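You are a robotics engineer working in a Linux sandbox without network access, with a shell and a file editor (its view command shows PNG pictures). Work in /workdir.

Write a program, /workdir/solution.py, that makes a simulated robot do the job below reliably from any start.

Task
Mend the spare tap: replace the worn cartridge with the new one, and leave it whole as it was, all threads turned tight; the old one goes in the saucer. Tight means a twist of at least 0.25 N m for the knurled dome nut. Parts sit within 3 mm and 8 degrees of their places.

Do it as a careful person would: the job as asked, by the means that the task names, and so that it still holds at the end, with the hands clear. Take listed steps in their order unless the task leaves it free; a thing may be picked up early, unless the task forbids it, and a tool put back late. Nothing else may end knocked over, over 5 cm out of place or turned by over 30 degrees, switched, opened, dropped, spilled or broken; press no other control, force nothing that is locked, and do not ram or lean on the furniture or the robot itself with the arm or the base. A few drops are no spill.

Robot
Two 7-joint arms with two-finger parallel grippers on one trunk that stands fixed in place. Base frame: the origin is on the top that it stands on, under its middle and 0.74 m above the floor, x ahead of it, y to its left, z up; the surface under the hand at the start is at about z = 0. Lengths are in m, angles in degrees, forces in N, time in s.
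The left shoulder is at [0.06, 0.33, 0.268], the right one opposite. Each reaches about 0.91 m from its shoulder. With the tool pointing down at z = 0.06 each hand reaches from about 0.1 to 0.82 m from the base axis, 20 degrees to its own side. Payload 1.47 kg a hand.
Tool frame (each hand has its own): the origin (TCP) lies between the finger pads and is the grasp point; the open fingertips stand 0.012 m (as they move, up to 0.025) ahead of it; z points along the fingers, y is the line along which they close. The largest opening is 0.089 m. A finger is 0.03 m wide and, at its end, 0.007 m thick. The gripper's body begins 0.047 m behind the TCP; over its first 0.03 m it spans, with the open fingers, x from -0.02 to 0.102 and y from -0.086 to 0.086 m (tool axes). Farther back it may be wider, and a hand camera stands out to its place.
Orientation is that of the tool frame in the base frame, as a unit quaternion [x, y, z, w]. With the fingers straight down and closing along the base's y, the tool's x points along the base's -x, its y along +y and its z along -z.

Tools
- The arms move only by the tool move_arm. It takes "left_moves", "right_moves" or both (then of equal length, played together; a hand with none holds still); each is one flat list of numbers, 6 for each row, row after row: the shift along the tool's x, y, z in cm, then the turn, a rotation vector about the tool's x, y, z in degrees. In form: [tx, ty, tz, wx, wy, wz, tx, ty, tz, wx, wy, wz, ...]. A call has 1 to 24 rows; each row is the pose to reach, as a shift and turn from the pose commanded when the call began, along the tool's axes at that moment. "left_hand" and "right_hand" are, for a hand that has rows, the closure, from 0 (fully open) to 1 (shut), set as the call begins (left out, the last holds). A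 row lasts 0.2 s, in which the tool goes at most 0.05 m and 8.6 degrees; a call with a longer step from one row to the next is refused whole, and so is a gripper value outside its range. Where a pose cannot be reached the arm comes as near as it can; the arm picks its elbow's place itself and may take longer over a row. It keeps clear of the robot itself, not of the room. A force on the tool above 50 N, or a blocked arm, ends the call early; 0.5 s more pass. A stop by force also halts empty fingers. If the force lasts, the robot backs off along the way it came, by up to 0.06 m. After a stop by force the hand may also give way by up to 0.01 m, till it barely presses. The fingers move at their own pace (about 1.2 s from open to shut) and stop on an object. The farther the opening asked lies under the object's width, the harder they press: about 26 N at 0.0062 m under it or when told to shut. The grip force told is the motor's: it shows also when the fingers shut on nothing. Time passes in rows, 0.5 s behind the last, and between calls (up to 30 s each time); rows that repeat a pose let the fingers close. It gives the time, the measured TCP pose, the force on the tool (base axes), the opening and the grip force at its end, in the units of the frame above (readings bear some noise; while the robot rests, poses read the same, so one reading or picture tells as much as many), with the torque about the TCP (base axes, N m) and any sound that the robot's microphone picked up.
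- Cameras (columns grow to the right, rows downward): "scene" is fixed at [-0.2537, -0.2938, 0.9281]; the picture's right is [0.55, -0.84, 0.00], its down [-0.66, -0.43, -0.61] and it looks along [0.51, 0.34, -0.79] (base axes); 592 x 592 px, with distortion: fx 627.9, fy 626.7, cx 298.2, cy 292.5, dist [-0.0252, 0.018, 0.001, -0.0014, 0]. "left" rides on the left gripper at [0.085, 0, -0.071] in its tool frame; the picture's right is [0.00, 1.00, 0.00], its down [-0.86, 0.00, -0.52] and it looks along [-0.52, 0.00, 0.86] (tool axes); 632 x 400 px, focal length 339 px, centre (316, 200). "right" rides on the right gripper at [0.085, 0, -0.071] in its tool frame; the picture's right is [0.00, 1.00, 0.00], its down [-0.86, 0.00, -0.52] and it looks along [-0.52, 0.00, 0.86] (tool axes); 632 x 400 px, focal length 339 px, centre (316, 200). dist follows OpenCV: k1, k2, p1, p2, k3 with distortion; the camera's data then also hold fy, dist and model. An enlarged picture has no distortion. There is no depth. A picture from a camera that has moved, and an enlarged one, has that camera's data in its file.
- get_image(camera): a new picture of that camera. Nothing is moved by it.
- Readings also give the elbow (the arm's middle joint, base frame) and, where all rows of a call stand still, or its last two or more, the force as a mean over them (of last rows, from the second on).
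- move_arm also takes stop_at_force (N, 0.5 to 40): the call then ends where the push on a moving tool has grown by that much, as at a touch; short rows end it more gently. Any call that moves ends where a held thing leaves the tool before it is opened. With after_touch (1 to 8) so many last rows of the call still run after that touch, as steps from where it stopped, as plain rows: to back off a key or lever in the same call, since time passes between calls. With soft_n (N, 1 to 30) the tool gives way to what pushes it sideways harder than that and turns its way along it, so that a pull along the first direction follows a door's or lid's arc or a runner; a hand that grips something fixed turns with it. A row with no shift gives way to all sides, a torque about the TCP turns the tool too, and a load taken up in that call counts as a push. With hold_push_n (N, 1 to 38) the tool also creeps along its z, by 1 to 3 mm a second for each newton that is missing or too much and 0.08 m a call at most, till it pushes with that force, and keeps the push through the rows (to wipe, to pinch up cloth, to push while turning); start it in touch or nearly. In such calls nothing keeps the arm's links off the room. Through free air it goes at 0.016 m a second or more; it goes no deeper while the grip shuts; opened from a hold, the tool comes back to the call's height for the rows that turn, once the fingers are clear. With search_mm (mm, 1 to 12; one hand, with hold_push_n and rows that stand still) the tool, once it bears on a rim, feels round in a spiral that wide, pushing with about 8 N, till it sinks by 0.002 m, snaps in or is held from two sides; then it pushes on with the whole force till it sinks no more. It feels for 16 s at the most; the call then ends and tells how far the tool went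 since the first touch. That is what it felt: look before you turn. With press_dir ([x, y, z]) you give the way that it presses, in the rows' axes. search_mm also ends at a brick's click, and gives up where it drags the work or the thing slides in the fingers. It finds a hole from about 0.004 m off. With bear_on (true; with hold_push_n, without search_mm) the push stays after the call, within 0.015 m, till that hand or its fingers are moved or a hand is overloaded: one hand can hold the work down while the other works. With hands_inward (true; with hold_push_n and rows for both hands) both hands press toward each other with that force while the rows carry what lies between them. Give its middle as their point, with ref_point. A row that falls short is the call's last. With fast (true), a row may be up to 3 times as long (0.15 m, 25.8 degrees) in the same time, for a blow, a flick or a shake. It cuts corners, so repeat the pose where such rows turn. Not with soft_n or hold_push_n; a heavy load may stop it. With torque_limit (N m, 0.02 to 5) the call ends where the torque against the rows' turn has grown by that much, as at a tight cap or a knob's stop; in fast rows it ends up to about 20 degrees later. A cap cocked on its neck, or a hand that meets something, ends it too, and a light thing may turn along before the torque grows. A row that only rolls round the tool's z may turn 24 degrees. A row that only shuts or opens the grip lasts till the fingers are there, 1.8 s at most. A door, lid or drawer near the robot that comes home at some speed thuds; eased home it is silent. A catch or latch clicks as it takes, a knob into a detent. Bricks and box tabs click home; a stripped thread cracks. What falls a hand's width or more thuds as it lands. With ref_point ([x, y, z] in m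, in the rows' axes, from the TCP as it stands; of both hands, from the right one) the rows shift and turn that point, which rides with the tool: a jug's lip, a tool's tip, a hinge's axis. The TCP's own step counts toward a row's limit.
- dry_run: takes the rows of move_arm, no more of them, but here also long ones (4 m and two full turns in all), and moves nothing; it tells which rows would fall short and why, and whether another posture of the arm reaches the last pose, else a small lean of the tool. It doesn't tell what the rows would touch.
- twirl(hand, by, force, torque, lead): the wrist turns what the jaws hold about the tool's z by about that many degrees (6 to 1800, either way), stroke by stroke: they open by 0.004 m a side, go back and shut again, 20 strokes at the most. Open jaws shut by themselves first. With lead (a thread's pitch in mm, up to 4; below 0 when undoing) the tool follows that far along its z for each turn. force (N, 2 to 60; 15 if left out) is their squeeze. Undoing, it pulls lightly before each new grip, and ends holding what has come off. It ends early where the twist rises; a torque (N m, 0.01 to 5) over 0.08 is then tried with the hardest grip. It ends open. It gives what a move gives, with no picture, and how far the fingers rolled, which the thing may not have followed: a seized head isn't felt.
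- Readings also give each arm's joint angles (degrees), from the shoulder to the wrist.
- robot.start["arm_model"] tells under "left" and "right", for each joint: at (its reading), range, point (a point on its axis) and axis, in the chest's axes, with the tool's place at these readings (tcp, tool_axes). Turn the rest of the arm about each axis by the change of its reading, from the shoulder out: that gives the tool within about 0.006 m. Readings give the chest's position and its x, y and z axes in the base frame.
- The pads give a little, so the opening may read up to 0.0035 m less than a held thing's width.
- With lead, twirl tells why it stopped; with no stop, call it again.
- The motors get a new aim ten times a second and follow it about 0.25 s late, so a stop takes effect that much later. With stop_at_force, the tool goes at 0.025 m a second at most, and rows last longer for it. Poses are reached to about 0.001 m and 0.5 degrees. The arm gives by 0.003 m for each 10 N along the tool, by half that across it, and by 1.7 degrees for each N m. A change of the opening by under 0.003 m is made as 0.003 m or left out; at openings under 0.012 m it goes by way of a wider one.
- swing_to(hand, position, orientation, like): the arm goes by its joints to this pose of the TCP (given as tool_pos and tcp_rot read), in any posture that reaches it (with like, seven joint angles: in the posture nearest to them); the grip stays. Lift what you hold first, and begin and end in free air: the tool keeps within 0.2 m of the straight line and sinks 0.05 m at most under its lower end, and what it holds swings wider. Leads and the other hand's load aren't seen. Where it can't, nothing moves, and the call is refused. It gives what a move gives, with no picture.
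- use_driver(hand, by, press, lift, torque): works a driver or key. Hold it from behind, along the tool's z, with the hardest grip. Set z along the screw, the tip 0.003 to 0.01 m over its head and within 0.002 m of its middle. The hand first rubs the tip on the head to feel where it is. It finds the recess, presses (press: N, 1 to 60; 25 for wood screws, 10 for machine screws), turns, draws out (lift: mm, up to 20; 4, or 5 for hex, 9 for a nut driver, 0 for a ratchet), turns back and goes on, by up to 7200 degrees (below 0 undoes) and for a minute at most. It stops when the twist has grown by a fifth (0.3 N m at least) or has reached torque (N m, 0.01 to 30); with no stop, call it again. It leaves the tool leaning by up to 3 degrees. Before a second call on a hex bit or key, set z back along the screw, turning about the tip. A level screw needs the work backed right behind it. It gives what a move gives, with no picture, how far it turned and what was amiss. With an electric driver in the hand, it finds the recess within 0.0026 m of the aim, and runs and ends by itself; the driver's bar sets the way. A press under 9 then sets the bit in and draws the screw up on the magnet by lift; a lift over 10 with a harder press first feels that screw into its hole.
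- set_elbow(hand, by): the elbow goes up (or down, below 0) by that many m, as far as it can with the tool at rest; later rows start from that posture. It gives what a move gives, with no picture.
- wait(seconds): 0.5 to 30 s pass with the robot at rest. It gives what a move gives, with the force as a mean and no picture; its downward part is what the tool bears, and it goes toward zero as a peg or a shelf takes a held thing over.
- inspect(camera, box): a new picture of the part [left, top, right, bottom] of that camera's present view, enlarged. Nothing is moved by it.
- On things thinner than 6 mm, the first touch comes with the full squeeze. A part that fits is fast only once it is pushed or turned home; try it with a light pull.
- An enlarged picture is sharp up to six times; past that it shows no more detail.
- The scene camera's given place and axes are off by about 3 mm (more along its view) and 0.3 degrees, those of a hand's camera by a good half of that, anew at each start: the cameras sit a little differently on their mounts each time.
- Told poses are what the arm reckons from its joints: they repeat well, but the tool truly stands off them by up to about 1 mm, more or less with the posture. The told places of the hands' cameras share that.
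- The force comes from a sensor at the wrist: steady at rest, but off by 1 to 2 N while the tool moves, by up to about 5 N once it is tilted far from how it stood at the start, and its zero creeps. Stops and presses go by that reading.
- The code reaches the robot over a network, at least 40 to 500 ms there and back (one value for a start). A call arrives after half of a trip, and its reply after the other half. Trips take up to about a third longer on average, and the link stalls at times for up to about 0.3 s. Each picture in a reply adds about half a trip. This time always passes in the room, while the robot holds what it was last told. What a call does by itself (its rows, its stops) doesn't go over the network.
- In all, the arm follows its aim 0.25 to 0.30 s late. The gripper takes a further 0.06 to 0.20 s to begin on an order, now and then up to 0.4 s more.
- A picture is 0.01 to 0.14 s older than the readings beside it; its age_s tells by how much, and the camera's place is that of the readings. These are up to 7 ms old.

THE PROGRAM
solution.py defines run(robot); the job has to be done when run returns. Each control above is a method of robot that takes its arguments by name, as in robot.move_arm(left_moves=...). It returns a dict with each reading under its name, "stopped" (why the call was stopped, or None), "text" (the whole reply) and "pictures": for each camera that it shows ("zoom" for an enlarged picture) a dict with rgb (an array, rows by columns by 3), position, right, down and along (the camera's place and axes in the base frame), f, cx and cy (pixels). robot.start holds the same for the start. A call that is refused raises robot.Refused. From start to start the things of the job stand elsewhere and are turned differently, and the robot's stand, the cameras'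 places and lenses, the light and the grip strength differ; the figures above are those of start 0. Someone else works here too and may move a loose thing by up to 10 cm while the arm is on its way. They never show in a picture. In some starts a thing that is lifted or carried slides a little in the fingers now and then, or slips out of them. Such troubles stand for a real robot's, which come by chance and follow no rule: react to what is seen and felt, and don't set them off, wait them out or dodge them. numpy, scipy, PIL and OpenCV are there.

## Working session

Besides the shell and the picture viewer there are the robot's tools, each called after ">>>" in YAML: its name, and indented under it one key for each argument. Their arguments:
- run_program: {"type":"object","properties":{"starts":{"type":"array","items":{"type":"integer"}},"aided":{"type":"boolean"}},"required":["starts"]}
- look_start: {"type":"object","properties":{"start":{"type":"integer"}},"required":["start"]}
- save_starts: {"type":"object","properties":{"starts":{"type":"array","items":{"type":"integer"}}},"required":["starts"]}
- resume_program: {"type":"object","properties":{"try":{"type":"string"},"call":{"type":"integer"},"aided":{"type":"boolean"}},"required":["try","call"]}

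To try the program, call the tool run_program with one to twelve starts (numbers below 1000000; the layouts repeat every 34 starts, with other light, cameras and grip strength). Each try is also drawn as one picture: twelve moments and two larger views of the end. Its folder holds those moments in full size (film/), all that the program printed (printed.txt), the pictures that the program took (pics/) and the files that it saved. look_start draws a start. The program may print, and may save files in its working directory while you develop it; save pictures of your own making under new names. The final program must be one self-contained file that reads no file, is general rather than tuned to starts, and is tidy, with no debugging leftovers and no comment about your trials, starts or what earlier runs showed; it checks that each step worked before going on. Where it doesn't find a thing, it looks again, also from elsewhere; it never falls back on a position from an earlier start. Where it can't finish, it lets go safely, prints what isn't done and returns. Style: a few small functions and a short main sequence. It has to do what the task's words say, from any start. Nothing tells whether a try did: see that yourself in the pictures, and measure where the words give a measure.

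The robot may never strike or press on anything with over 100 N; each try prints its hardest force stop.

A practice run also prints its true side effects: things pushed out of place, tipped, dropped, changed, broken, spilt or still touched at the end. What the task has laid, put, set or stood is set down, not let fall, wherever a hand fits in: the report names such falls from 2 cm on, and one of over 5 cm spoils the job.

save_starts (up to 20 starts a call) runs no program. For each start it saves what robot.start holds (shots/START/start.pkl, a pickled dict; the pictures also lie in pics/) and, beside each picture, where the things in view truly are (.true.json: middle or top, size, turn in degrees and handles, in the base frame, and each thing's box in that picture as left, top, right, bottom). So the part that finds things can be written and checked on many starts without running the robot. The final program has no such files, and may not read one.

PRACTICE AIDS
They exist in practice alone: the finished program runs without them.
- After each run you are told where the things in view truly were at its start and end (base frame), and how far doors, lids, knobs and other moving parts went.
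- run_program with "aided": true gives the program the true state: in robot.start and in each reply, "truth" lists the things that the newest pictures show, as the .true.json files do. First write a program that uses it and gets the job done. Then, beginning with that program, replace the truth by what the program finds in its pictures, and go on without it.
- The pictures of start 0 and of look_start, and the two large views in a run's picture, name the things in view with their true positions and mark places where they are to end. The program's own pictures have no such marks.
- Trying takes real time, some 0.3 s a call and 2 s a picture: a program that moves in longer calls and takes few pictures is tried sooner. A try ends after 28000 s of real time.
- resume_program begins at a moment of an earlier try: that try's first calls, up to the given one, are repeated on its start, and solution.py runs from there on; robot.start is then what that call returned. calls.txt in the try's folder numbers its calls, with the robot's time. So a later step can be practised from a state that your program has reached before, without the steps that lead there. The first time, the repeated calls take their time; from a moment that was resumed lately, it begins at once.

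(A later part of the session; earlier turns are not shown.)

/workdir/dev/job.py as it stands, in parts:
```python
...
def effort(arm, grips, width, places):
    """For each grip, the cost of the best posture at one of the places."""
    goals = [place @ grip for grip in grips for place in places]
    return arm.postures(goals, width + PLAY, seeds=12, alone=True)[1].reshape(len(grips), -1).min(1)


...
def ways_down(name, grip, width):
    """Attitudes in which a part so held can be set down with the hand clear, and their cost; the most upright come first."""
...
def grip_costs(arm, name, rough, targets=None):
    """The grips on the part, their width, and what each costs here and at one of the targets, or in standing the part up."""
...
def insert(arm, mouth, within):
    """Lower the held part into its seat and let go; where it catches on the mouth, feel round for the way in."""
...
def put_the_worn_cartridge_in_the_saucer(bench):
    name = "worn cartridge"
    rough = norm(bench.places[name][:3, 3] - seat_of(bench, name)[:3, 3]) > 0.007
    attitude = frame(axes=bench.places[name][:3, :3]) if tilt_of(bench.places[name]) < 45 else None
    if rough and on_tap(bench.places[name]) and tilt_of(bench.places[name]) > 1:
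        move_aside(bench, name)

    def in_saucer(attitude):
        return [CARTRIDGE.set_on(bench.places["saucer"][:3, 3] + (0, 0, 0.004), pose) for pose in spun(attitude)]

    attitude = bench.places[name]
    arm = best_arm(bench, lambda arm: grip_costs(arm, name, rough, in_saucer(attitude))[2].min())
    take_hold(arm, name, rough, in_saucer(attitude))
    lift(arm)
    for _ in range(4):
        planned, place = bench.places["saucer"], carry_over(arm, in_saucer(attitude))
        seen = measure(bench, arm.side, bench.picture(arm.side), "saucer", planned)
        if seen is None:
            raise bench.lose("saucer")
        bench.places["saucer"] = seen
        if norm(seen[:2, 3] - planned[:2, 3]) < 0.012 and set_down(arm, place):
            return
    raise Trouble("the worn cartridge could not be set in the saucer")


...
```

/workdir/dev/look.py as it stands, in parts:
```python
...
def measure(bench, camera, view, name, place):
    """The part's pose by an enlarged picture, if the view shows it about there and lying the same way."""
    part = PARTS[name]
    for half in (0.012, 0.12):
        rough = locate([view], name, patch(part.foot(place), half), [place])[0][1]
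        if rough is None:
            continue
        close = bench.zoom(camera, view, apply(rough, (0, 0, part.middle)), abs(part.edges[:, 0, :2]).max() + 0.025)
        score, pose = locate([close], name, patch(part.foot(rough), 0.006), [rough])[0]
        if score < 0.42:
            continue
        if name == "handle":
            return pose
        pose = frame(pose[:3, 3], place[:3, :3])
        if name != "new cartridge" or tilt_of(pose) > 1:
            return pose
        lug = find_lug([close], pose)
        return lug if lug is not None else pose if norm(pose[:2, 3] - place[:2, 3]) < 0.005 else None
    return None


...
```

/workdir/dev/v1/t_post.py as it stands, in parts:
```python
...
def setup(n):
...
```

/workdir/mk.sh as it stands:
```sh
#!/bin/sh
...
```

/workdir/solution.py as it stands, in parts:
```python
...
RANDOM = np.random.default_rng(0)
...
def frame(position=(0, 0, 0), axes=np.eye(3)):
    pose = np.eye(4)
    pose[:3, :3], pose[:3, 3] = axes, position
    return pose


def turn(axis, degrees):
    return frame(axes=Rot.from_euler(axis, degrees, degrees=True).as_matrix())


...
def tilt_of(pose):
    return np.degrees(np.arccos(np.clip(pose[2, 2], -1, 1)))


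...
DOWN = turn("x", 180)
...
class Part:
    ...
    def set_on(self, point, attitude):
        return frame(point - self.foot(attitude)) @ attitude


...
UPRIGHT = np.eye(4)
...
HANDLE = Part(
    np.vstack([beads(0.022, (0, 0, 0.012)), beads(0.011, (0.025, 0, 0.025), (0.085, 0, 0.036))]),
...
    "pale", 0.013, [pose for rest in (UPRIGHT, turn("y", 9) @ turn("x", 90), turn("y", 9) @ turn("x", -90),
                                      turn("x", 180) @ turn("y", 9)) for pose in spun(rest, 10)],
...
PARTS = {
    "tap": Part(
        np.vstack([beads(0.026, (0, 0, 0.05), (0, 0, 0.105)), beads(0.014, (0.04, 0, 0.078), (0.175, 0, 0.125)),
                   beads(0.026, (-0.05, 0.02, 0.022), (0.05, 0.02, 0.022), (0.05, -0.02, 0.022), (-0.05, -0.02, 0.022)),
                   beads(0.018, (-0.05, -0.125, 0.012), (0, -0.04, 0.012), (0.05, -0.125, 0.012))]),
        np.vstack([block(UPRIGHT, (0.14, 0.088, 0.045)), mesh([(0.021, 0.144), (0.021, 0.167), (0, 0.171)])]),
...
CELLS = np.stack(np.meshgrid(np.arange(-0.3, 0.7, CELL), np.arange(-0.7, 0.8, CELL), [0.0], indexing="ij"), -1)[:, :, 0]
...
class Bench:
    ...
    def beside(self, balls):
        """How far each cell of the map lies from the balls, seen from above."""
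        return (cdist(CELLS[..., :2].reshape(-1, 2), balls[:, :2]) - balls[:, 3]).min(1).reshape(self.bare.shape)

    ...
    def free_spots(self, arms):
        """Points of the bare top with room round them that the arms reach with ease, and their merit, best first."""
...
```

```bash
cd /workdir && cat > dev/sub.py <<'E'
import os; os.chdir('/workdir')
def sub(path, *pairs):
    s=open(path).read()
    for a,b in pairs:
        assert s.count(a)==1,(path,a,s.count(a))
        s=s.replace(a,b)
    open(path,'w').write(s)
E
python3 - <<'E'
import sys; sys.path.insert(0,'dev')
from sub import sub
sub('dev/look.py',('''        if name == "handle":
            return pose
        pose = frame(pose[:3, 3], place[:3, :3])
        if name != "new cartridge" or tilt_of(pose) > 1:
            return pose
''','''        if name == "handle" or abs(pose[2, 2]) < 0.99:
            return pose
        pose = frame(pose[:3, 3], place[:3, :3])
        if name != "new cartridge":
            return pose
'''))
sub('dev/job.py',('''    attitude = frame(axes=bench.places[name][:3, :3]) if tilt_of(bench.places[name]) < 45 else None
''',''))
E
./mk.sh job.py aid.py; cat > dev/t_right.py <<'E'
from t_post import *
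from solution import *
f,b=setup(int(sys.argv[1])); b.low=(b.open>0); b.bare=b.low&(CELLS[...,0]>-0.06)&(CELLS[...,0]<0.58)&(abs(CELLS[...,1])<0.65)
for a in b.arms: b.bare&=b.beside(a.chain.column)>0.02
b.main=arm=b.arms[1]
spots=list(islice(b.free_spots([arm]),12)); print([s[:2].round(2).tolist() for s,m in spots])
for name,att in (('new cartridge',turn('y',90)),('nut',turn('y',90)),('nut',DOWN),('handle',HANDLE.rests[36]),('handle',HANDLE.rests[72]),('handle',HANDLE.rests[108]),('nut',UPRIGHT)):
    keep=dict(b.places); t=time.time()
    b.places[name]=place=PARTS[name].set_on(spots[0][0],turn('z',RANDOM.uniform(0,360))@att)
    grips,width,costs=grip_costs(arm,name,True); k=costs.argmin(); g=grips[k]
    lean=lambda p:(round(np.degrees(np.arctan2(p[2,0],-p[2,2]))),round(np.degrees(np.arcsin(p[2,1]))))
    ways=ways_down(name,g,width); del b.places[name]
    print(name,'tilt %.0f'%tilt_of(place),len(grips),'grips; width',width,'pick lean',lean(place@g),'cost %.1f'%costs[k],'%.1fs'%(time.time()-t))
    for c,a in ways[:6:2]:
        t=time.time(); cs=[effort(arm,[g],width,[frame(s)@turn('z',y)@a for y in range(0,360,30)])[0] for s,m in spots]
        print('    tilt %.0f'%tilt_of(a),lean(a@g),np.round(cs),'%.1fs'%(time.time()-t))
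    b.places=keep
E
cd dev; python3 t_right.py 0
```

```text
[[0.29, 0.47], [0.27, 0.51], [0.32, 0.5], [0.36, 0.5], [0.23, 0.54], [0.3, 0.54], [0.4, 0.5], [0.19, 0.57], [0.34, 0.54], [0.26, 0.57], [0.44, 0.5], [0.38, 0.54]]
new cartridge tilt 90 14 grips; width 0.0355 pick lean (0, 0) cost 18.2 0.2s
    tilt 15 (75, 0) [35. 34. 34. 34. 34. 34. 34. 35. 35. 34. 34. 34.] 1.0s
    tilt 25 (65, 0) [21. 22. 21. 21. 21. 21. 21. 21. 21. 21. 21. 21.] 1.0s
    tilt 35 (55, 0) [15. 15. 15. 15. 15. 15. 15. 15. 15. 15. 15. 15.] 1.0s
nut tilt 90 14 grips; width 0.051 pick lean (-15, 0) cost 17.5 0.2s
    tilt 15 (60, 0) [20. 20. 20. 20. 20. 19. 19. 20. 20. 19. 20. 19.] 1.0s
    tilt 25 (50, 0) [13. 13. 13. 13. 13. 13. 13. 13. 13. 13. 13. 13.] 1.0s
    tilt 35 (40, 0) [9. 9. 9. 9. 9. 9. 9. 9. 9. 9. 9. 9.] 1.0s
nut tilt 180 56 grips; width 0.051 pick lean (-30, 0) cost 38.3 0.9s
    tilt 75 (75, 0) [inf inf inf inf inf inf inf inf inf inf inf inf] 1.0s
    tilt 85 (65, 0) [23. 22. 22. 22. 22. 22. 22. 22. 22. 22. 22. 22.] 1.0s
    tilt 95 (55, 0) [15. 15. 15. 15. 15. 15. 15. 15. 15. 15. 15. 15.] 1.0s
handle tilt 90 6 grips; width 0.006 pick lean (-15, 2) cost 21.0 0.1s
    tilt 31 (0, 60) [21. 21. 22. 22. 21. 22. 22. 21. 22. 22. 22. 22.] 1.0s
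    tilt 50 (0, 40) [ 8.  9.  9.  9.  8.  9.  9.  8.  9.  8. 10.  9.] 1.0s
    tilt 69 (0, 20) [3. 3. 3. 3. 3. 3. 4. 3. 3. 3. 4. 3.] 1.0s
handle tilt 90 6 grips; width 0.006 pick lean (-15, 2) cost 21.5 0.1s
    tilt 36 (0, 60) [26. 26. 26. 26. 26. 26. 27. 26. 26. 26. 27. 26.] 1.0s
    tilt 55 (0, 40) [9. 9. 9. 9. 9. 9. 9. 9. 9. 9. 9. 9.] 1.0s
    tilt 75 (0, 20) [3. 3. 3. 3. 3. 3. 3. 3. 3. 3. 3. 3.] 1.0s
handle tilt 171 14 grips; width 0.042 pick lean (-15, 0) cost 40.5 0.2s
    tilt 86 (70, 0) [31. 31. 31. 31. 31. 31. 31. 31. 31. 31. 31. 31.] 1.0s
    tilt 96 (60, 0) [18. 18. 19. 18. 19. 18. 18. 19. 18. 18. 18. 18.] 1.0s
    tilt 106 (50, 0) [13. 13. 13. 13. 13. 13. 13. 13. 13. 13. 13. 13.] 1.0s
nut tilt 0 40 grips; width 0.051 pick lean (0, 0) cost 3.0 0.7s
    tilt 0 (0, 0) [2. 2. 1. 1. 2. 1. 1. 2. 1. 1. 1. 1.] 1.0s
    tilt 5 (-5, 0) [2. 1. 1. 1. 2. 1. 1. 2. 1. 1. 2. 1.] 1.1s
    tilt 10 (-10, 0) [2. 2. 2. 2. 2. 2. 2. 2. 2. 2. 2. 2.] 1.0s
```

```bash
cd /workdir && ls && cat mk.sh && wc -l *.py dev/*.py && cat head.py kin.py parts.py
```

```text
__pycache__
dev
lg.sh
mk.sh
mont.py
pics
runs
shots
solution.py
start0
#!/bin/sh
cd /workdir/dev && cat head.py kin.py parts.py arm.py see.py bench.py look.py "$@" > ../solution.py && python3 -m py_compile ../solution.py
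    14 mont.py
  1382 solution.py
   104 dev/aid.py
   177 dev/arm.py
    43 dev/base.py
   111 dev/bench.py
    20 dev/data.py
    75 dev/drop.py
    10 dev/e0.py
    24 dev/e1.py
    29 dev/edge.py
    36 dev/fake.py
    72 dev/head.py
   393 dev/job.py
    99 dev/kin.py
   101 dev/kin_old.py
    11 dev/lay.py
   174 dev/look.py
    12 dev/meas.py
    32 dev/ov.py
    18 dev/ov2.py
    84 dev/parts.py
   168 dev/see.py
    12 dev/show.py
     7 dev/sub.py
    21 dev/t_close.py
    13 dev/t_hover.py
    33 dev/t_kin.py
    27 dev/t_post.py
    17 dev/t_right.py
    29 dev/t_see.py
    13 dev/t_survey.py
    14 dev/t_wide.py
    18 dev/tri.py
    47 dev/x1.py
  3440 totalcat: head.py: No such file or directory
cat: kin.py: No such file or directory
cat: parts.py: No such file or directory
```

```bash
cd /workdir && cat arm.py see.py
```

```text
cat: arm.py: No such file or directory
cat: see.py: No such file or directory
```

```bash
cd /workdir/dev && cat head.py kin.py parts.py arm.py
```

```text
from contextlib import suppress
from dataclasses import dataclass, replace
from itertools import islice

import cv2
import numpy as np
from numpy.linalg import inv, norm
from scipy import ndimage
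from scipy.optimize import least_squares
from scipy.sparse.csgraph import dijkstra
from scipy.spatial.distance import cdist
from scipy.spatial.transform import Rotation as Rot

WIDE = 0.089  # the gripper's largest opening
RISE = 0.085  # how far back from a grip the hand hovers
PLAY = 0.018  # how much wider than a part the jaws open
TALL = 0.28  # the height assumed for whatever else stands on the bench
PARKED = np.radians([-150, 0, 90, 75, 0, 105, 0])
RANDOM = np.random.default_rng(0)


class Trouble(Exception):
    """A step did not work out."""


class Blocked(Trouble):
    """An arm has no way to where it should go."""


# ---------------------------------------------------------------- geometry

def frame(position=(0, 0, 0), axes=np.eye(3)):
    pose = np.eye(4)
    pose[:3, :3], pose[:3, 3] = axes, position
    return pose


def turn(axis, degrees):
    return frame(axes=Rot.from_euler(axis, degrees, degrees=True).as_matrix())


def up(height):
    return frame((0, 0, height))


def standing(x, y, z, yaw):
    return frame((x, y, z)) @ turn("z", yaw)


def spun(pose, step=45):
    """The pose turned about the vertical through its origin, all the way round."""
    return [frame(pose[:3, 3], turn("z", yaw)[:3, :3] @ pose[:3, :3]) for yaw in range(0, 360, step)]


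def tilt_of(pose):
    return np.degrees(np.arccos(np.clip(pose[2, 2], -1, 1)))


def yaw_of(pose):
    return np.degrees(np.arctan2(pose[1, 0], pose[0, 0]))


def apply(pose, points):
    return np.asarray(points) @ pose[:3, :3].T + pose[:3, 3]


def step_between(start, end):
    """Shift (m) and rotation vector (degrees) from one pose to the other, in the first one's axes."""
    step = inv(start) @ end
    return step[:3, 3], Rot.from_matrix(step[:3, :3]).as_rotvec(degrees=True)


def beads(radius, *points):
    """Balls (x, y, z, r) that fill a tube through the points."""
    out = []
    for a, b in zip(points, points[1:] or points):
        a, b = np.array(a, float), np.array(b, float)
        out += list(np.linspace(a, b, 1 + int(np.ceil(norm(b - a) / (0.9 * radius)))))
    return np.c_[np.array(out), np.full(len(out), radius)]


def carried(pose, balls):
    return np.c_[apply(pose, balls[:, :3]), balls[:, 3]]


def gaps(centres, radii, balls):
    """Least gap between each set of balls (n, k, 3) and the other balls."""
    between = cdist(centres.reshape(-1, 3), balls[:, :3]) - balls[:, 3]
    return (between.min(1).reshape(centres.shape[:2]) - radii).min(1)


def hand_balls(opening):
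    """The gripper and its camera in the tool frame."""
    tip, y = 0.025 - 0.013 * (opening / WIDE) ** 2, opening / 2
    balls = [beads(0.038, (0, -0.02, -0.087), (0, 0.02, -0.087)), beads(0.044, (0, 0, -0.13)),
             beads(0.02, (-0.04, 0, -0.11)), beads(0.022, (0.083, 0, -0.071), (0.05, 0, -0.11))]
    for s in (-1, 1):
        balls += [beads(0.02, (0, s * (y + 0.022), -0.052)), beads(0.015, (0, s * (y + 0.008), tip - 0.035)),
                  beads(0.007, (-0.009, s * (y + 0.003), tip - 0.007), (0.009, s * (y + 0.003), tip - 0.007))]
    return np.vstack(balls)


DOWN = turn("x", 180)
CAMERA = frame((0.085, 0, -0.071)) @ turn("y", -31)  # in the tool frame; z is its line of sight
MAST = np.vstack([beads(0.02, (0, 0, 0.11), (-0.17, 0, 0.74)), beads(0.07, (-0.13, 0, 0.82)),
                  beads(0.048, (0, 0, 0), (0, 0, 0.06)),
                  beads(0.012, (-0.1, 0.013, 0.1), (0.068, 0.013, 0.1), (0.068, -0.013, 0.1), (-0.1, -0.013, 0.1))])


class Chain:
    """One arm's kinematics and outline, for many postures at once."""

    def __init__(self, model, chest):
        self.at = np.radians(model["at"])
        self.low, self.high = np.radians(model["range"]).T
        self.point, self.axis = np.array(model["point"]) + chest, np.array(model["axis"])
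        self.axis /= norm(self.axis, axis=1, keepdims=True)
        self.tool = frame(np.array(model["tcp"]) + chest, Rot.from_matrix(np.array(model["tool_axes"]).T).as_matrix())
        shoulder, top, elbow, wrist = self.point[1:5]
        side = self.axis[[1, 3, 5]] * self.axis[0, 2]
        upper = (top - shoulder) / norm(top - shoulder)
        fore = self.axis[4] * np.sign(self.axis[4] @ (wrist - elbow))
        housing, neck, root = shoulder + 0.085 * side[0], shoulder + 0.11 * upper, wrist - 0.255 * fore
        links = [beads(0.048, shoulder, housing), beads(0.046, housing + 0.05 * upper, housing + 0.11 * upper, neck),
                 beads(0.046, neck, top - 0.08 * upper, elbow, elbow - 0.085 * side[1]),
                 beads(0.043, elbow - 0.085 * side[1], root - 0.07 * side[1], root),
                 beads(0.04, root, wrist - 0.12 * fore, wrist - 0.06 * side[2], wrist),
                 beads(0.04, wrist, *apply(self.tool, [(0, 0, -0.247), (0, 0, -0.17)]))]
        self.balls = np.vstack(links)
        self.link = np.repeat(range(6), [len(balls) for balls in links])
        self.column = beads(0.052, shoulder * (1, 1, 0), shoulder - (0, 0, 0.05))

    def frames(self, q):
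        """How each link has moved, (n, 7, 4, 4)."""
        step = np.tile(np.eye(4), (len(q), 7, 1, 1))
        turns = Rot.from_rotvec(((q - self.at)[..., None] * self.axis).reshape(-1, 3))
        step[..., :3, :3] = turns.as_matrix().reshape(-1, 7, 3, 3)
        step[..., :3, 3] = self.point - np.einsum("nkij,kj->nki", step[..., :3, :3], self.point)
        for k in range(1, 7):
            step[:, k] = step[:, k - 1] @ step[:, k]
        return step

    def poses(self, q):
        return self.frames(q)[:, 6] @ self.tool

    def solve(self, goals, q, steps=30):
        """Postures near the seeds q for the goal poses, and which of them got there."""
        for _ in range(steps):
            f = self.frames(q)
            now = f[:, 6] @ self.tool
            spin = Rot.from_matrix(goals[..., :3, :3] @ now[:, :3, :3].transpose(0, 2, 1)).as_rotvec()
            error = np.c_[goals[..., :3, 3] - now[:, :3, 3], 0.2 * spin]
            axes = np.einsum("nkij,kj->nki", f[..., :3, :3], self.axis)
            points = np.einsum("nkij,kj->nki", f[..., :3, :3], self.point) + f[..., :3, 3]
            jac = np.concatenate([np.cross(axes, now[:, None, :3, 3] - points), 0.2 * axes], 2)
            dq = (jac @ np.linalg.solve(jac.transpose(0, 2, 1) @ jac + 2e-4 * np.eye(6), error[..., None]))[..., 0]
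            q = np.clip(q + dq / np.maximum(1, abs(dq).max(1, keepdims=True) / 0.5), self.low, self.high)
        return q, norm(error, axis=1) < 0.001

    def slack(self, q):
        """Degrees left to the nearest joint limit."""
        return np.degrees(np.minimum(q - self.low, self.high - q).min(-1))

    def outline(self, q, hand):
        """Centres (n, k, 3), radii and link numbers of the balls of the arm and of `hand`."""
        balls = np.vstack([self.balls, carried(self.tool, hand)])
        link = np.r_[self.link, np.full(len(hand), 6)]
        f = self.frames(q)[:, link]
        return np.einsum("nkij,kj->nki", f[..., :3, :3], balls[:, :3]) + f[..., :3, 3], balls[:, 3], link


# ---------------------------------------------------------------- the parts
# A part's frame lies under its axis; x points along the lever, the spout or the lug.

@dataclass
class Part:
    balls: np.ndarray  # its bulk
    edges: np.ndarray  # its looks
    colour: str  # at its middle
    middle: float  # the height of its middle
    rests: list  # the ways it can lie on a flat top
    seat: np.ndarray = None  # its place in the tap's frame
    width: float = 0  # between the jaws
    grips: list = ()  # poses of the tool on it as it stands upright
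    holds: list = ()  # where else it can be held: the width, and a pose whose y the jaws close along

    def foot(self, pose):
        """The point under its middle, as high as its lowest point."""
        return np.r_[apply(pose, (0, 0, self.middle))[:2], apply(pose, self.edges[:, 0])[:, 2].min()]

    def set_on(self, point, attitude):
        return frame(point - self.foot(attitude)) @ attitude


def mesh(profile, sides=24, pose=np.eye(4)):
    """Short pieces of the edges of a shape turned from (radius, height): middle, run, and the normals of the faces beside."""
    angles = (np.arange(sides) + 0.5) * 2 * np.pi / sides
    v = apply(pose, [[(radius * np.cos(a), radius * np.sin(a), z) for a in angles] for radius, z in profile])
    w = np.roll(v, -1, 1)
    n = np.cross(w[1:] - v[:-1], v[1:] - w[:-1])
    n /= norm(n, axis=2, keepdims=True)
    edges = np.vstack([np.stack([v, w, np.vstack([0 * n[:1], n]), np.vstack([n, 0 * n[:1]])], 2),
                       np.stack([v[:-1], v[1:], n, np.roll(n, 1, 1)], 2)]).reshape(-1, 4, 3)
    return np.array([(a + (b - a) * (k + 0.5) / count, (b - a) / count, one, other) for a, b, one, other in edges
                     for count in [int(np.ceil(norm(b - a) / 0.007))] for k in range(count)])


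def block(pose, size):
    return mesh([(0.707, 0), (0.707, 1), (0, 1)], 4, pose @ np.diag([*size, 1]))


def grip_at(height, yaw, lean=0):
    """The tool's pose on a part, leaning about the middle of the pads' ends."""
    return up(height - 0.015) @ turn("z", yaw) @ DOWN @ turn("y", lean) @ up(-0.017 if lean else -0.015)


UPRIGHT = np.eye(4)
DOTS = np.array([(0, 0.0034, 0.027), (0, -0.0034, 0.027)])  # the handle's red and blue dot
PITCH = 0.0015  # of the nut's thread
LUG = (0.0195, 0.021)  # radius and height of its middle
LEVER = frame((0.021, 0, 0.024)) @ turn("y", 79)  # z runs along it
HANDLE = Part(
    np.vstack([beads(0.022, (0, 0, 0.012)), beads(0.011, (0.025, 0, 0.025), (0.085, 0, 0.036))]),
    np.vstack([mesh([(0.0055, 0), (0.021, 0), (0.021, 0.021), (0.0195, 0.0235), (0, 0.027)]), block(LEVER, (0.0065, 0.0145, 0.07)) * [[1], [0.5], [1], [1]]]),
    "pale", 0.013, [pose for rest in (UPRIGHT, turn("y", 9) @ turn("x", 90), turn("y", 9) @ turn("x", -90),
                                      turn("x", 180) @ turn("y", 9)) for pose in spun(rest, 10)],
    up(0.144), 0.042, [grip_at(0.024, yaw) for yaw in (0, 180)],
    [(0.042, pose) for pose in spun(up(0.011), 180)] + [(0.006, LEVER @ up(0.025) @ turn("z", yaw)) for yaw in (90, -90)])
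CARTRIDGE = Part(
    np.vstack([beads(0.019, (0, 0, 0.015), (0, 0, 0.03)), beads(0.008, (0, 0, 0.057))]),
    np.vstack([mesh([(0, 0), (0.0172, 0), (0.0172, 0.0395), (0, 0.0395)]), mesh([(0.012, 0.04), (0.012, 0.046), (0, 0.046)], 16),
               mesh([(0.0058, 0.047), (0.0058, 0.065), (0, 0.065)], 10)]),
    "blue", 0.022, [UPRIGHT, *spun(turn("y", 90), 12)],
    standing(0, 0, 0.097, 90), 0.010, [grip_at(0.073, yaw, lean) for lean in (0, 25, -25) for yaw in (0, 90, -90, 180)],
    [(0.0355, pose) for pose in spun(up(0.028))])
PARTS = {
    "tap": Part(
        np.vstack([beads(0.026, (0, 0, 0.05), (0, 0, 0.105)), beads(0.014, (0.04, 0, 0.078), (0.175, 0, 0.125)),
                   beads(0.026, (-0.05, 0.02, 0.022), (0.05, 0.02, 0.022), (0.05, -0.02, 0.022), (-0.05, -0.02, 0.022)),
                   beads(0.018, (-0.05, -0.125, 0.012), (0, -0.04, 0.012), (0.05, -0.125, 0.012))]),
        np.vstack([block(UPRIGHT, (0.14, 0.088, 0.045)), mesh([(0.021, 0.144), (0.021, 0.167), (0, 0.171)])]),
        "teal", 0.045, spun(UPRIGHT, 10)[:18]),
    "saucer": Part(
        beads(0.018, *[apply(pose, (0.048, 0, 0.008)) for pose in spun(UPRIGHT) + [UPRIGHT]]),
        mesh([(0.055, 0), (0.064, 0.023), (0.061, 0.023)], 48), "red", 0.01, [UPRIGHT]),
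    "handle": HANDLE,
    "nut": Part(
        beads(0.026, (0, 0, 0.012)), mesh([(0.022, 0), (0.0255, 0), (0.0255, 0.022), (0.024, 0.0265), (0.02, 0.029), (0.0125, 0.029)]),
        "dark", 0.014, [UPRIGHT, DOWN, *spun(turn("y", 90), 15)],
        up(0.114), 0.051, [grip_at(0.023, yaw) for yaw in range(0, 360, 45)], [(0.051, pose) for pose in spun(up(0.012))]),
    "worn cartridge": replace(CARTRIDGE, colour="pale"),
    "new cartridge": CARTRIDGE,
}


# ---------------------------------------------------------------- the arms

class Arm:
    """One arm: finds clear postures and ways, and runs them."""

    def __init__(self, bench, side):
        self.bench, self.side = bench, side
        self.chain = Chain(bench.state["arm_model"][side], np.array(bench.state["chest position"]))
        self.aim = self.pose  # the pose last commanded
        self.holds, self.grip, self.width = None, None, None  # the part in the jaws, the tool's pose on it, its width there
        self.at_tap = None  # the posture in which the tap was measured

    def __getitem__(self, reading):
        return np.array(self.bench.state[f"{self.side}_{reading}"])

    @property
    def pose(self):
        return frame(self["tool_pos"], Rot.from_quat(self["tcp_rot"]).as_matrix())

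    @property
    def q(self):
        return np.radians(self["joint angles"])

    def hand(self, opening=None):
        """Balls of the gripper and of what it holds."""
        balls = hand_balls(self["opening"] if opening is None else opening)
        return np.vstack([balls, carried(inv(self.grip), PARTS[self.holds].balls)]) if self.holds else balls

    def bulk(self):
        centres, radii, _ = self.chain.outline(self.q[None], self.hand())
        return np.vstack([np.c_[centres[0], radii], self.chain.column])

    def room(self, q, hand, over=None, alone=False):
        """Least gaps (2, n) to the robot itself and to the bench, leaving out what is to be gripped at the point `over`."""
        centres, radii, link = self.chain.outline(q, hand)
        near, far, free = link <= 1, link >= 4, link >= 2
        own = norm(centres[:, near, None] - centres[:, None, far], axis=3) - radii[near, None] - radii[far]
        rest = np.vstack([MAST] + [arm.chain.column if alone else arm.bulk() for arm in self.bench.arms if arm is not self])
        robot = [own.min((1, 2)), gaps(centres, radii, rest), gaps(centres[:, free], radii[free], self.chain.column)]
        return np.array([np.min(robot, 0), self.bench.room(centres[:, free], radii[free], over)])

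    def postures(self, goals, opening, rise=RISE, seeds=20, like=None, alone=False):
        """For each goal pose, the best hover posture from which the hand can come down on it, and its cost."""
        goals = np.repeat(goals, seeds, 0)
        q = np.radians(RANDOM.uniform([-20, -60, -70, 90, -40, 30, -170], [20, 30, 70, 165, 40, 110, 170], (len(goals), 7)))
        dx, dy, _ = ((goals @ up(-0.25))[:, :3, 3] - self.chain.point[1]).T
        q[:, 0] += np.arctan2(dy, dx) * self.chain.axis[0, 2] - q[:, 2]
        q[::4, :6] = (self.q if like is None else like)[:6]
        low, good = self.chain.solve(goals, q)
        middle = self.chain.solve(goals @ up(-rise / 2), low, 10)[0]
        high, reached = self.chain.solve(goals @ up(-rise), middle, 10)
        gap = np.min([self.room(q, hand_balls(opening), goals[0, :3, 3] if rise else None, alone) for q in (low, middle, high)], 0)
        slack = self.chain.slack(np.array([low, high])).min(0)
        elbow = self.chain.frames(low)[:, 2, 2] @ np.r_[self.chain.point[3], 1]
        cost = ((np.maximum(0, 0.04 - gap) / 0.012) ** 2).sum(0) + np.maximum(0, 2 - slack / 10) ** 2 + 8 * (0.57 - elbow)
        cost += norm(high - low, axis=1) + 0.2 * norm(high - self.q, axis=1) + 30 * (1 + goals[:, 2, 2]) + abs(high[:, [2, 4]]).sum(1)
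        if like is not None:
            cost += norm((high - like)[:, :6], axis=1)
        good &= reached & (gap.min(0) > 0.002) & (slack > 3) & (high[:, 5] > 0) & (abs(high[:, [2, 4]]) < 1.7).all(1)
        cost[~good] = np.inf
        best = cost.reshape(-1, seeds).argmin(1) + np.arange(0, len(goals), seeds)
        return high[best], cost[best]

    def route(self, goal):
        """Postures on a clear way through the air to the goal posture."""
        hand, ends = self.hand(), np.array([self.q, goal])
        lean = min(0.65, -self.chain.poses(ends)[:, 2, 2].max() - 0.15) if self.holds else -0.35
        end_room = self.room(ends, hand)[..., None, :] - 0.003

        def clear(q):
            need = np.minimum(0.03, (end_room + 0.02 * cdist(q, ends)).min(-1))
            return (self.room(q, hand) > need).all(0) & (-self.chain.poses(q)[:, 2, 2] > lean)

        above = [self.chain.solve(up(height) @ self.chain.poses(ends), ends, 15)[0] for height in (0.05, 0.1, 0.16, 0.24, 0.32)]
        between = ends[0] + RANDOM.uniform(-0.3, 1.3, (120, 1)).clip(0, 1) * (ends[1] - ends[0])
        poses = self.chain.poses(between)
        poses[:, :3, 3] += RANDOM.normal((0, 0, 0.12), 0.12, (120, 3))
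        nodes = np.vstack([ends, *above, self.chain.solve(poses, between + RANDOM.normal(0, 0.2, (120, 7)), 12)[0]])
        toll = np.where(np.arange(len(nodes)) < 12, 0.3, 2.0)
        toll[2:][~clear(nodes[2:]) | (self.chain.slack(nodes[2:]) < 3)] = np.inf
        weighted = nodes * (1, 1.5, 1, 1, 0.7, 0.7, 0.4)
        cost, tried = cdist(weighted, weighted) + toll, set()
        for _ in range(400):
            before, way = dijkstra(cost, indices=1, return_predecessors=True)[1], [0]
            while before[way[-1]] >= 0:
                way.append(before[way[-1]])
            if way == [0]:
                break
            for a, b in set(zip(way, way[1:])) - tried:
                if not clear(np.linspace(nodes[a], nodes[b], 3 + int(abs(nodes[a] - nodes[b]).max() / 0.06))).all():
                    cost[a, b] = cost[b, a] = np.inf
                    break
                tried.add((a, b))
            else:
                return nodes[way[1:]]
        raise Blocked(f"the {self.side} arm finds no clear way")

    def swing(self, q, pose=None):
        """Go to the posture by the joints, in legs short enough for the robot to take them as they are."""
        line = self.chain.poses(np.linspace(self.q, q, 11))
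        track = line[:, :3, 3]
        if (norm(track - np.linspace(track[0], track[-1], 11), axis=1).max() > 0.12
                or track[:, 2].min() < track[[0, -1], 2].min() - 0.03):
            self.swing((self.q + q) / 2)
            return self.swing(q, pose)
        pose = line[-1] if pose is None else pose
        reply = self.bench.call("swing_to", hand=self.side, position=pose[:3, 3].tolist(), like=np.degrees(q).tolist(),
                                orientation=Rot.from_matrix(pose[:3, :3]).as_quat().tolist())
        self.aim = self.pose if reply["stopped"] else pose
        if reply["stopped"]:
            raise Trouble(f"the {self.side} arm was stopped on its way")

    def travel(self, q, pose=None):
        for via in self.route(q)[:-1]:
            self.swing(via)
        self.swing(q, pose)

    def approach(self, goals, opening, rise=RISE, like=None):
        """Hover over whichever of the goal poses is best to reach, and return its number."""
        for seeds in (20, 80):
            hovers, costs = self.postures(goals, opening, rise, seeds, like)
            for k in np.argsort(costs)[:min(3, np.isfinite(costs).sum())]:
                with suppress(Blocked):
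                    self.travel(hovers[k], goals[k] @ up(-rise))
                    if self.reaches(goals[k]):
                        return k
        raise Blocked(f"the {self.side} arm cannot get there")

    def reaches(self, goal):
        shift, spin = step_between(self.aim, goal)
        return "short" not in self.bench.call("dry_run", **{f"{self.side}_moves": np.r_[100 * shift, spin].tolist()})["text"]

    def rows(self, rows, **options):
        reply = self.bench.call("move_arm", **{f"{self.side}_moves": np.ravel(rows).tolist()}, **options)
        last = frame(np.array(rows[-1][:3]) / 100, Rot.from_rotvec(rows[-1][3:], degrees=True).as_matrix())
        self.aim = self.pose if reply["stopped"] or "hold_push_n" in options else self.aim @ last
        return reply

    def move(self, goal, step=0.02, **options):
        """Go straight to the pose, `step` a row."""
        while True:
            shift, spin = step_between(self.aim, goal)
            count = int(np.ceil(max(norm(shift) / step, norm(spin) / 8, 1)))
            reply = self.rows([np.r_[100 * shift, spin] * k / count for k in range(1, min(count, 24) + 1)], **options)
            if count <= 24 or reply["stopped"]:
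                return reply

    def settle(self, goal):
        """Go to the pose in free air, and take up what error is left."""
        self.move(goal)
        if norm(self.pose[:3, 3] - goal[:3, 3]) > 0.0008:
            self.aim = self.pose
            self.move(goal)

    def roll(self, degrees, sink=0.0, step=24, **options):
        count = int(np.ceil(abs(degrees) / step)) or 1
        return self.rows([[0, 0, 100 * sink * k / count, 0, 0, degrees * k / count] for k in range(1, count + 1)], **options)

    def jaws(self, opening):
        self.rows([[0.0] * 6], **{f"{self.side}_hand": float(np.clip(1 - opening / WIDE, 0, 1))})

    def rolled(self, q, degrees):
        """The posture with the hand rolled about its z by the last joint alone."""
        return q + np.multiply.outer(np.radians(degrees), np.eye(7)[6]) * np.sign(self.chain.axis[6] @ self.chain.tool[:3, 2])

    def free_roll(self, opening):
        """The ends of a clear roll of up to 240 degrees about the wrist's middle, from where the hand stands."""
        turns = np.arange(-350, 351, 5)
        q = self.rolled(self.q, turns)
        gap = self.room(q, hand_balls(opening), self.pose[:3, 3])
        barred = (gap < np.minimum(0.015, gap[:, turns == 0] - 0.002)).any(0) | (abs(q[:, 6]) > np.radians(165))
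        low, high = turns[barred & (turns < 0)].max() + 5, turns[barred & (turns > 0)].min() - 5
        half = min(120, (high - low) / 2)
        middle = np.clip(turns[abs(q[:, 6]).argmin()], low + half, high - half)
        return middle - half, middle + half
```

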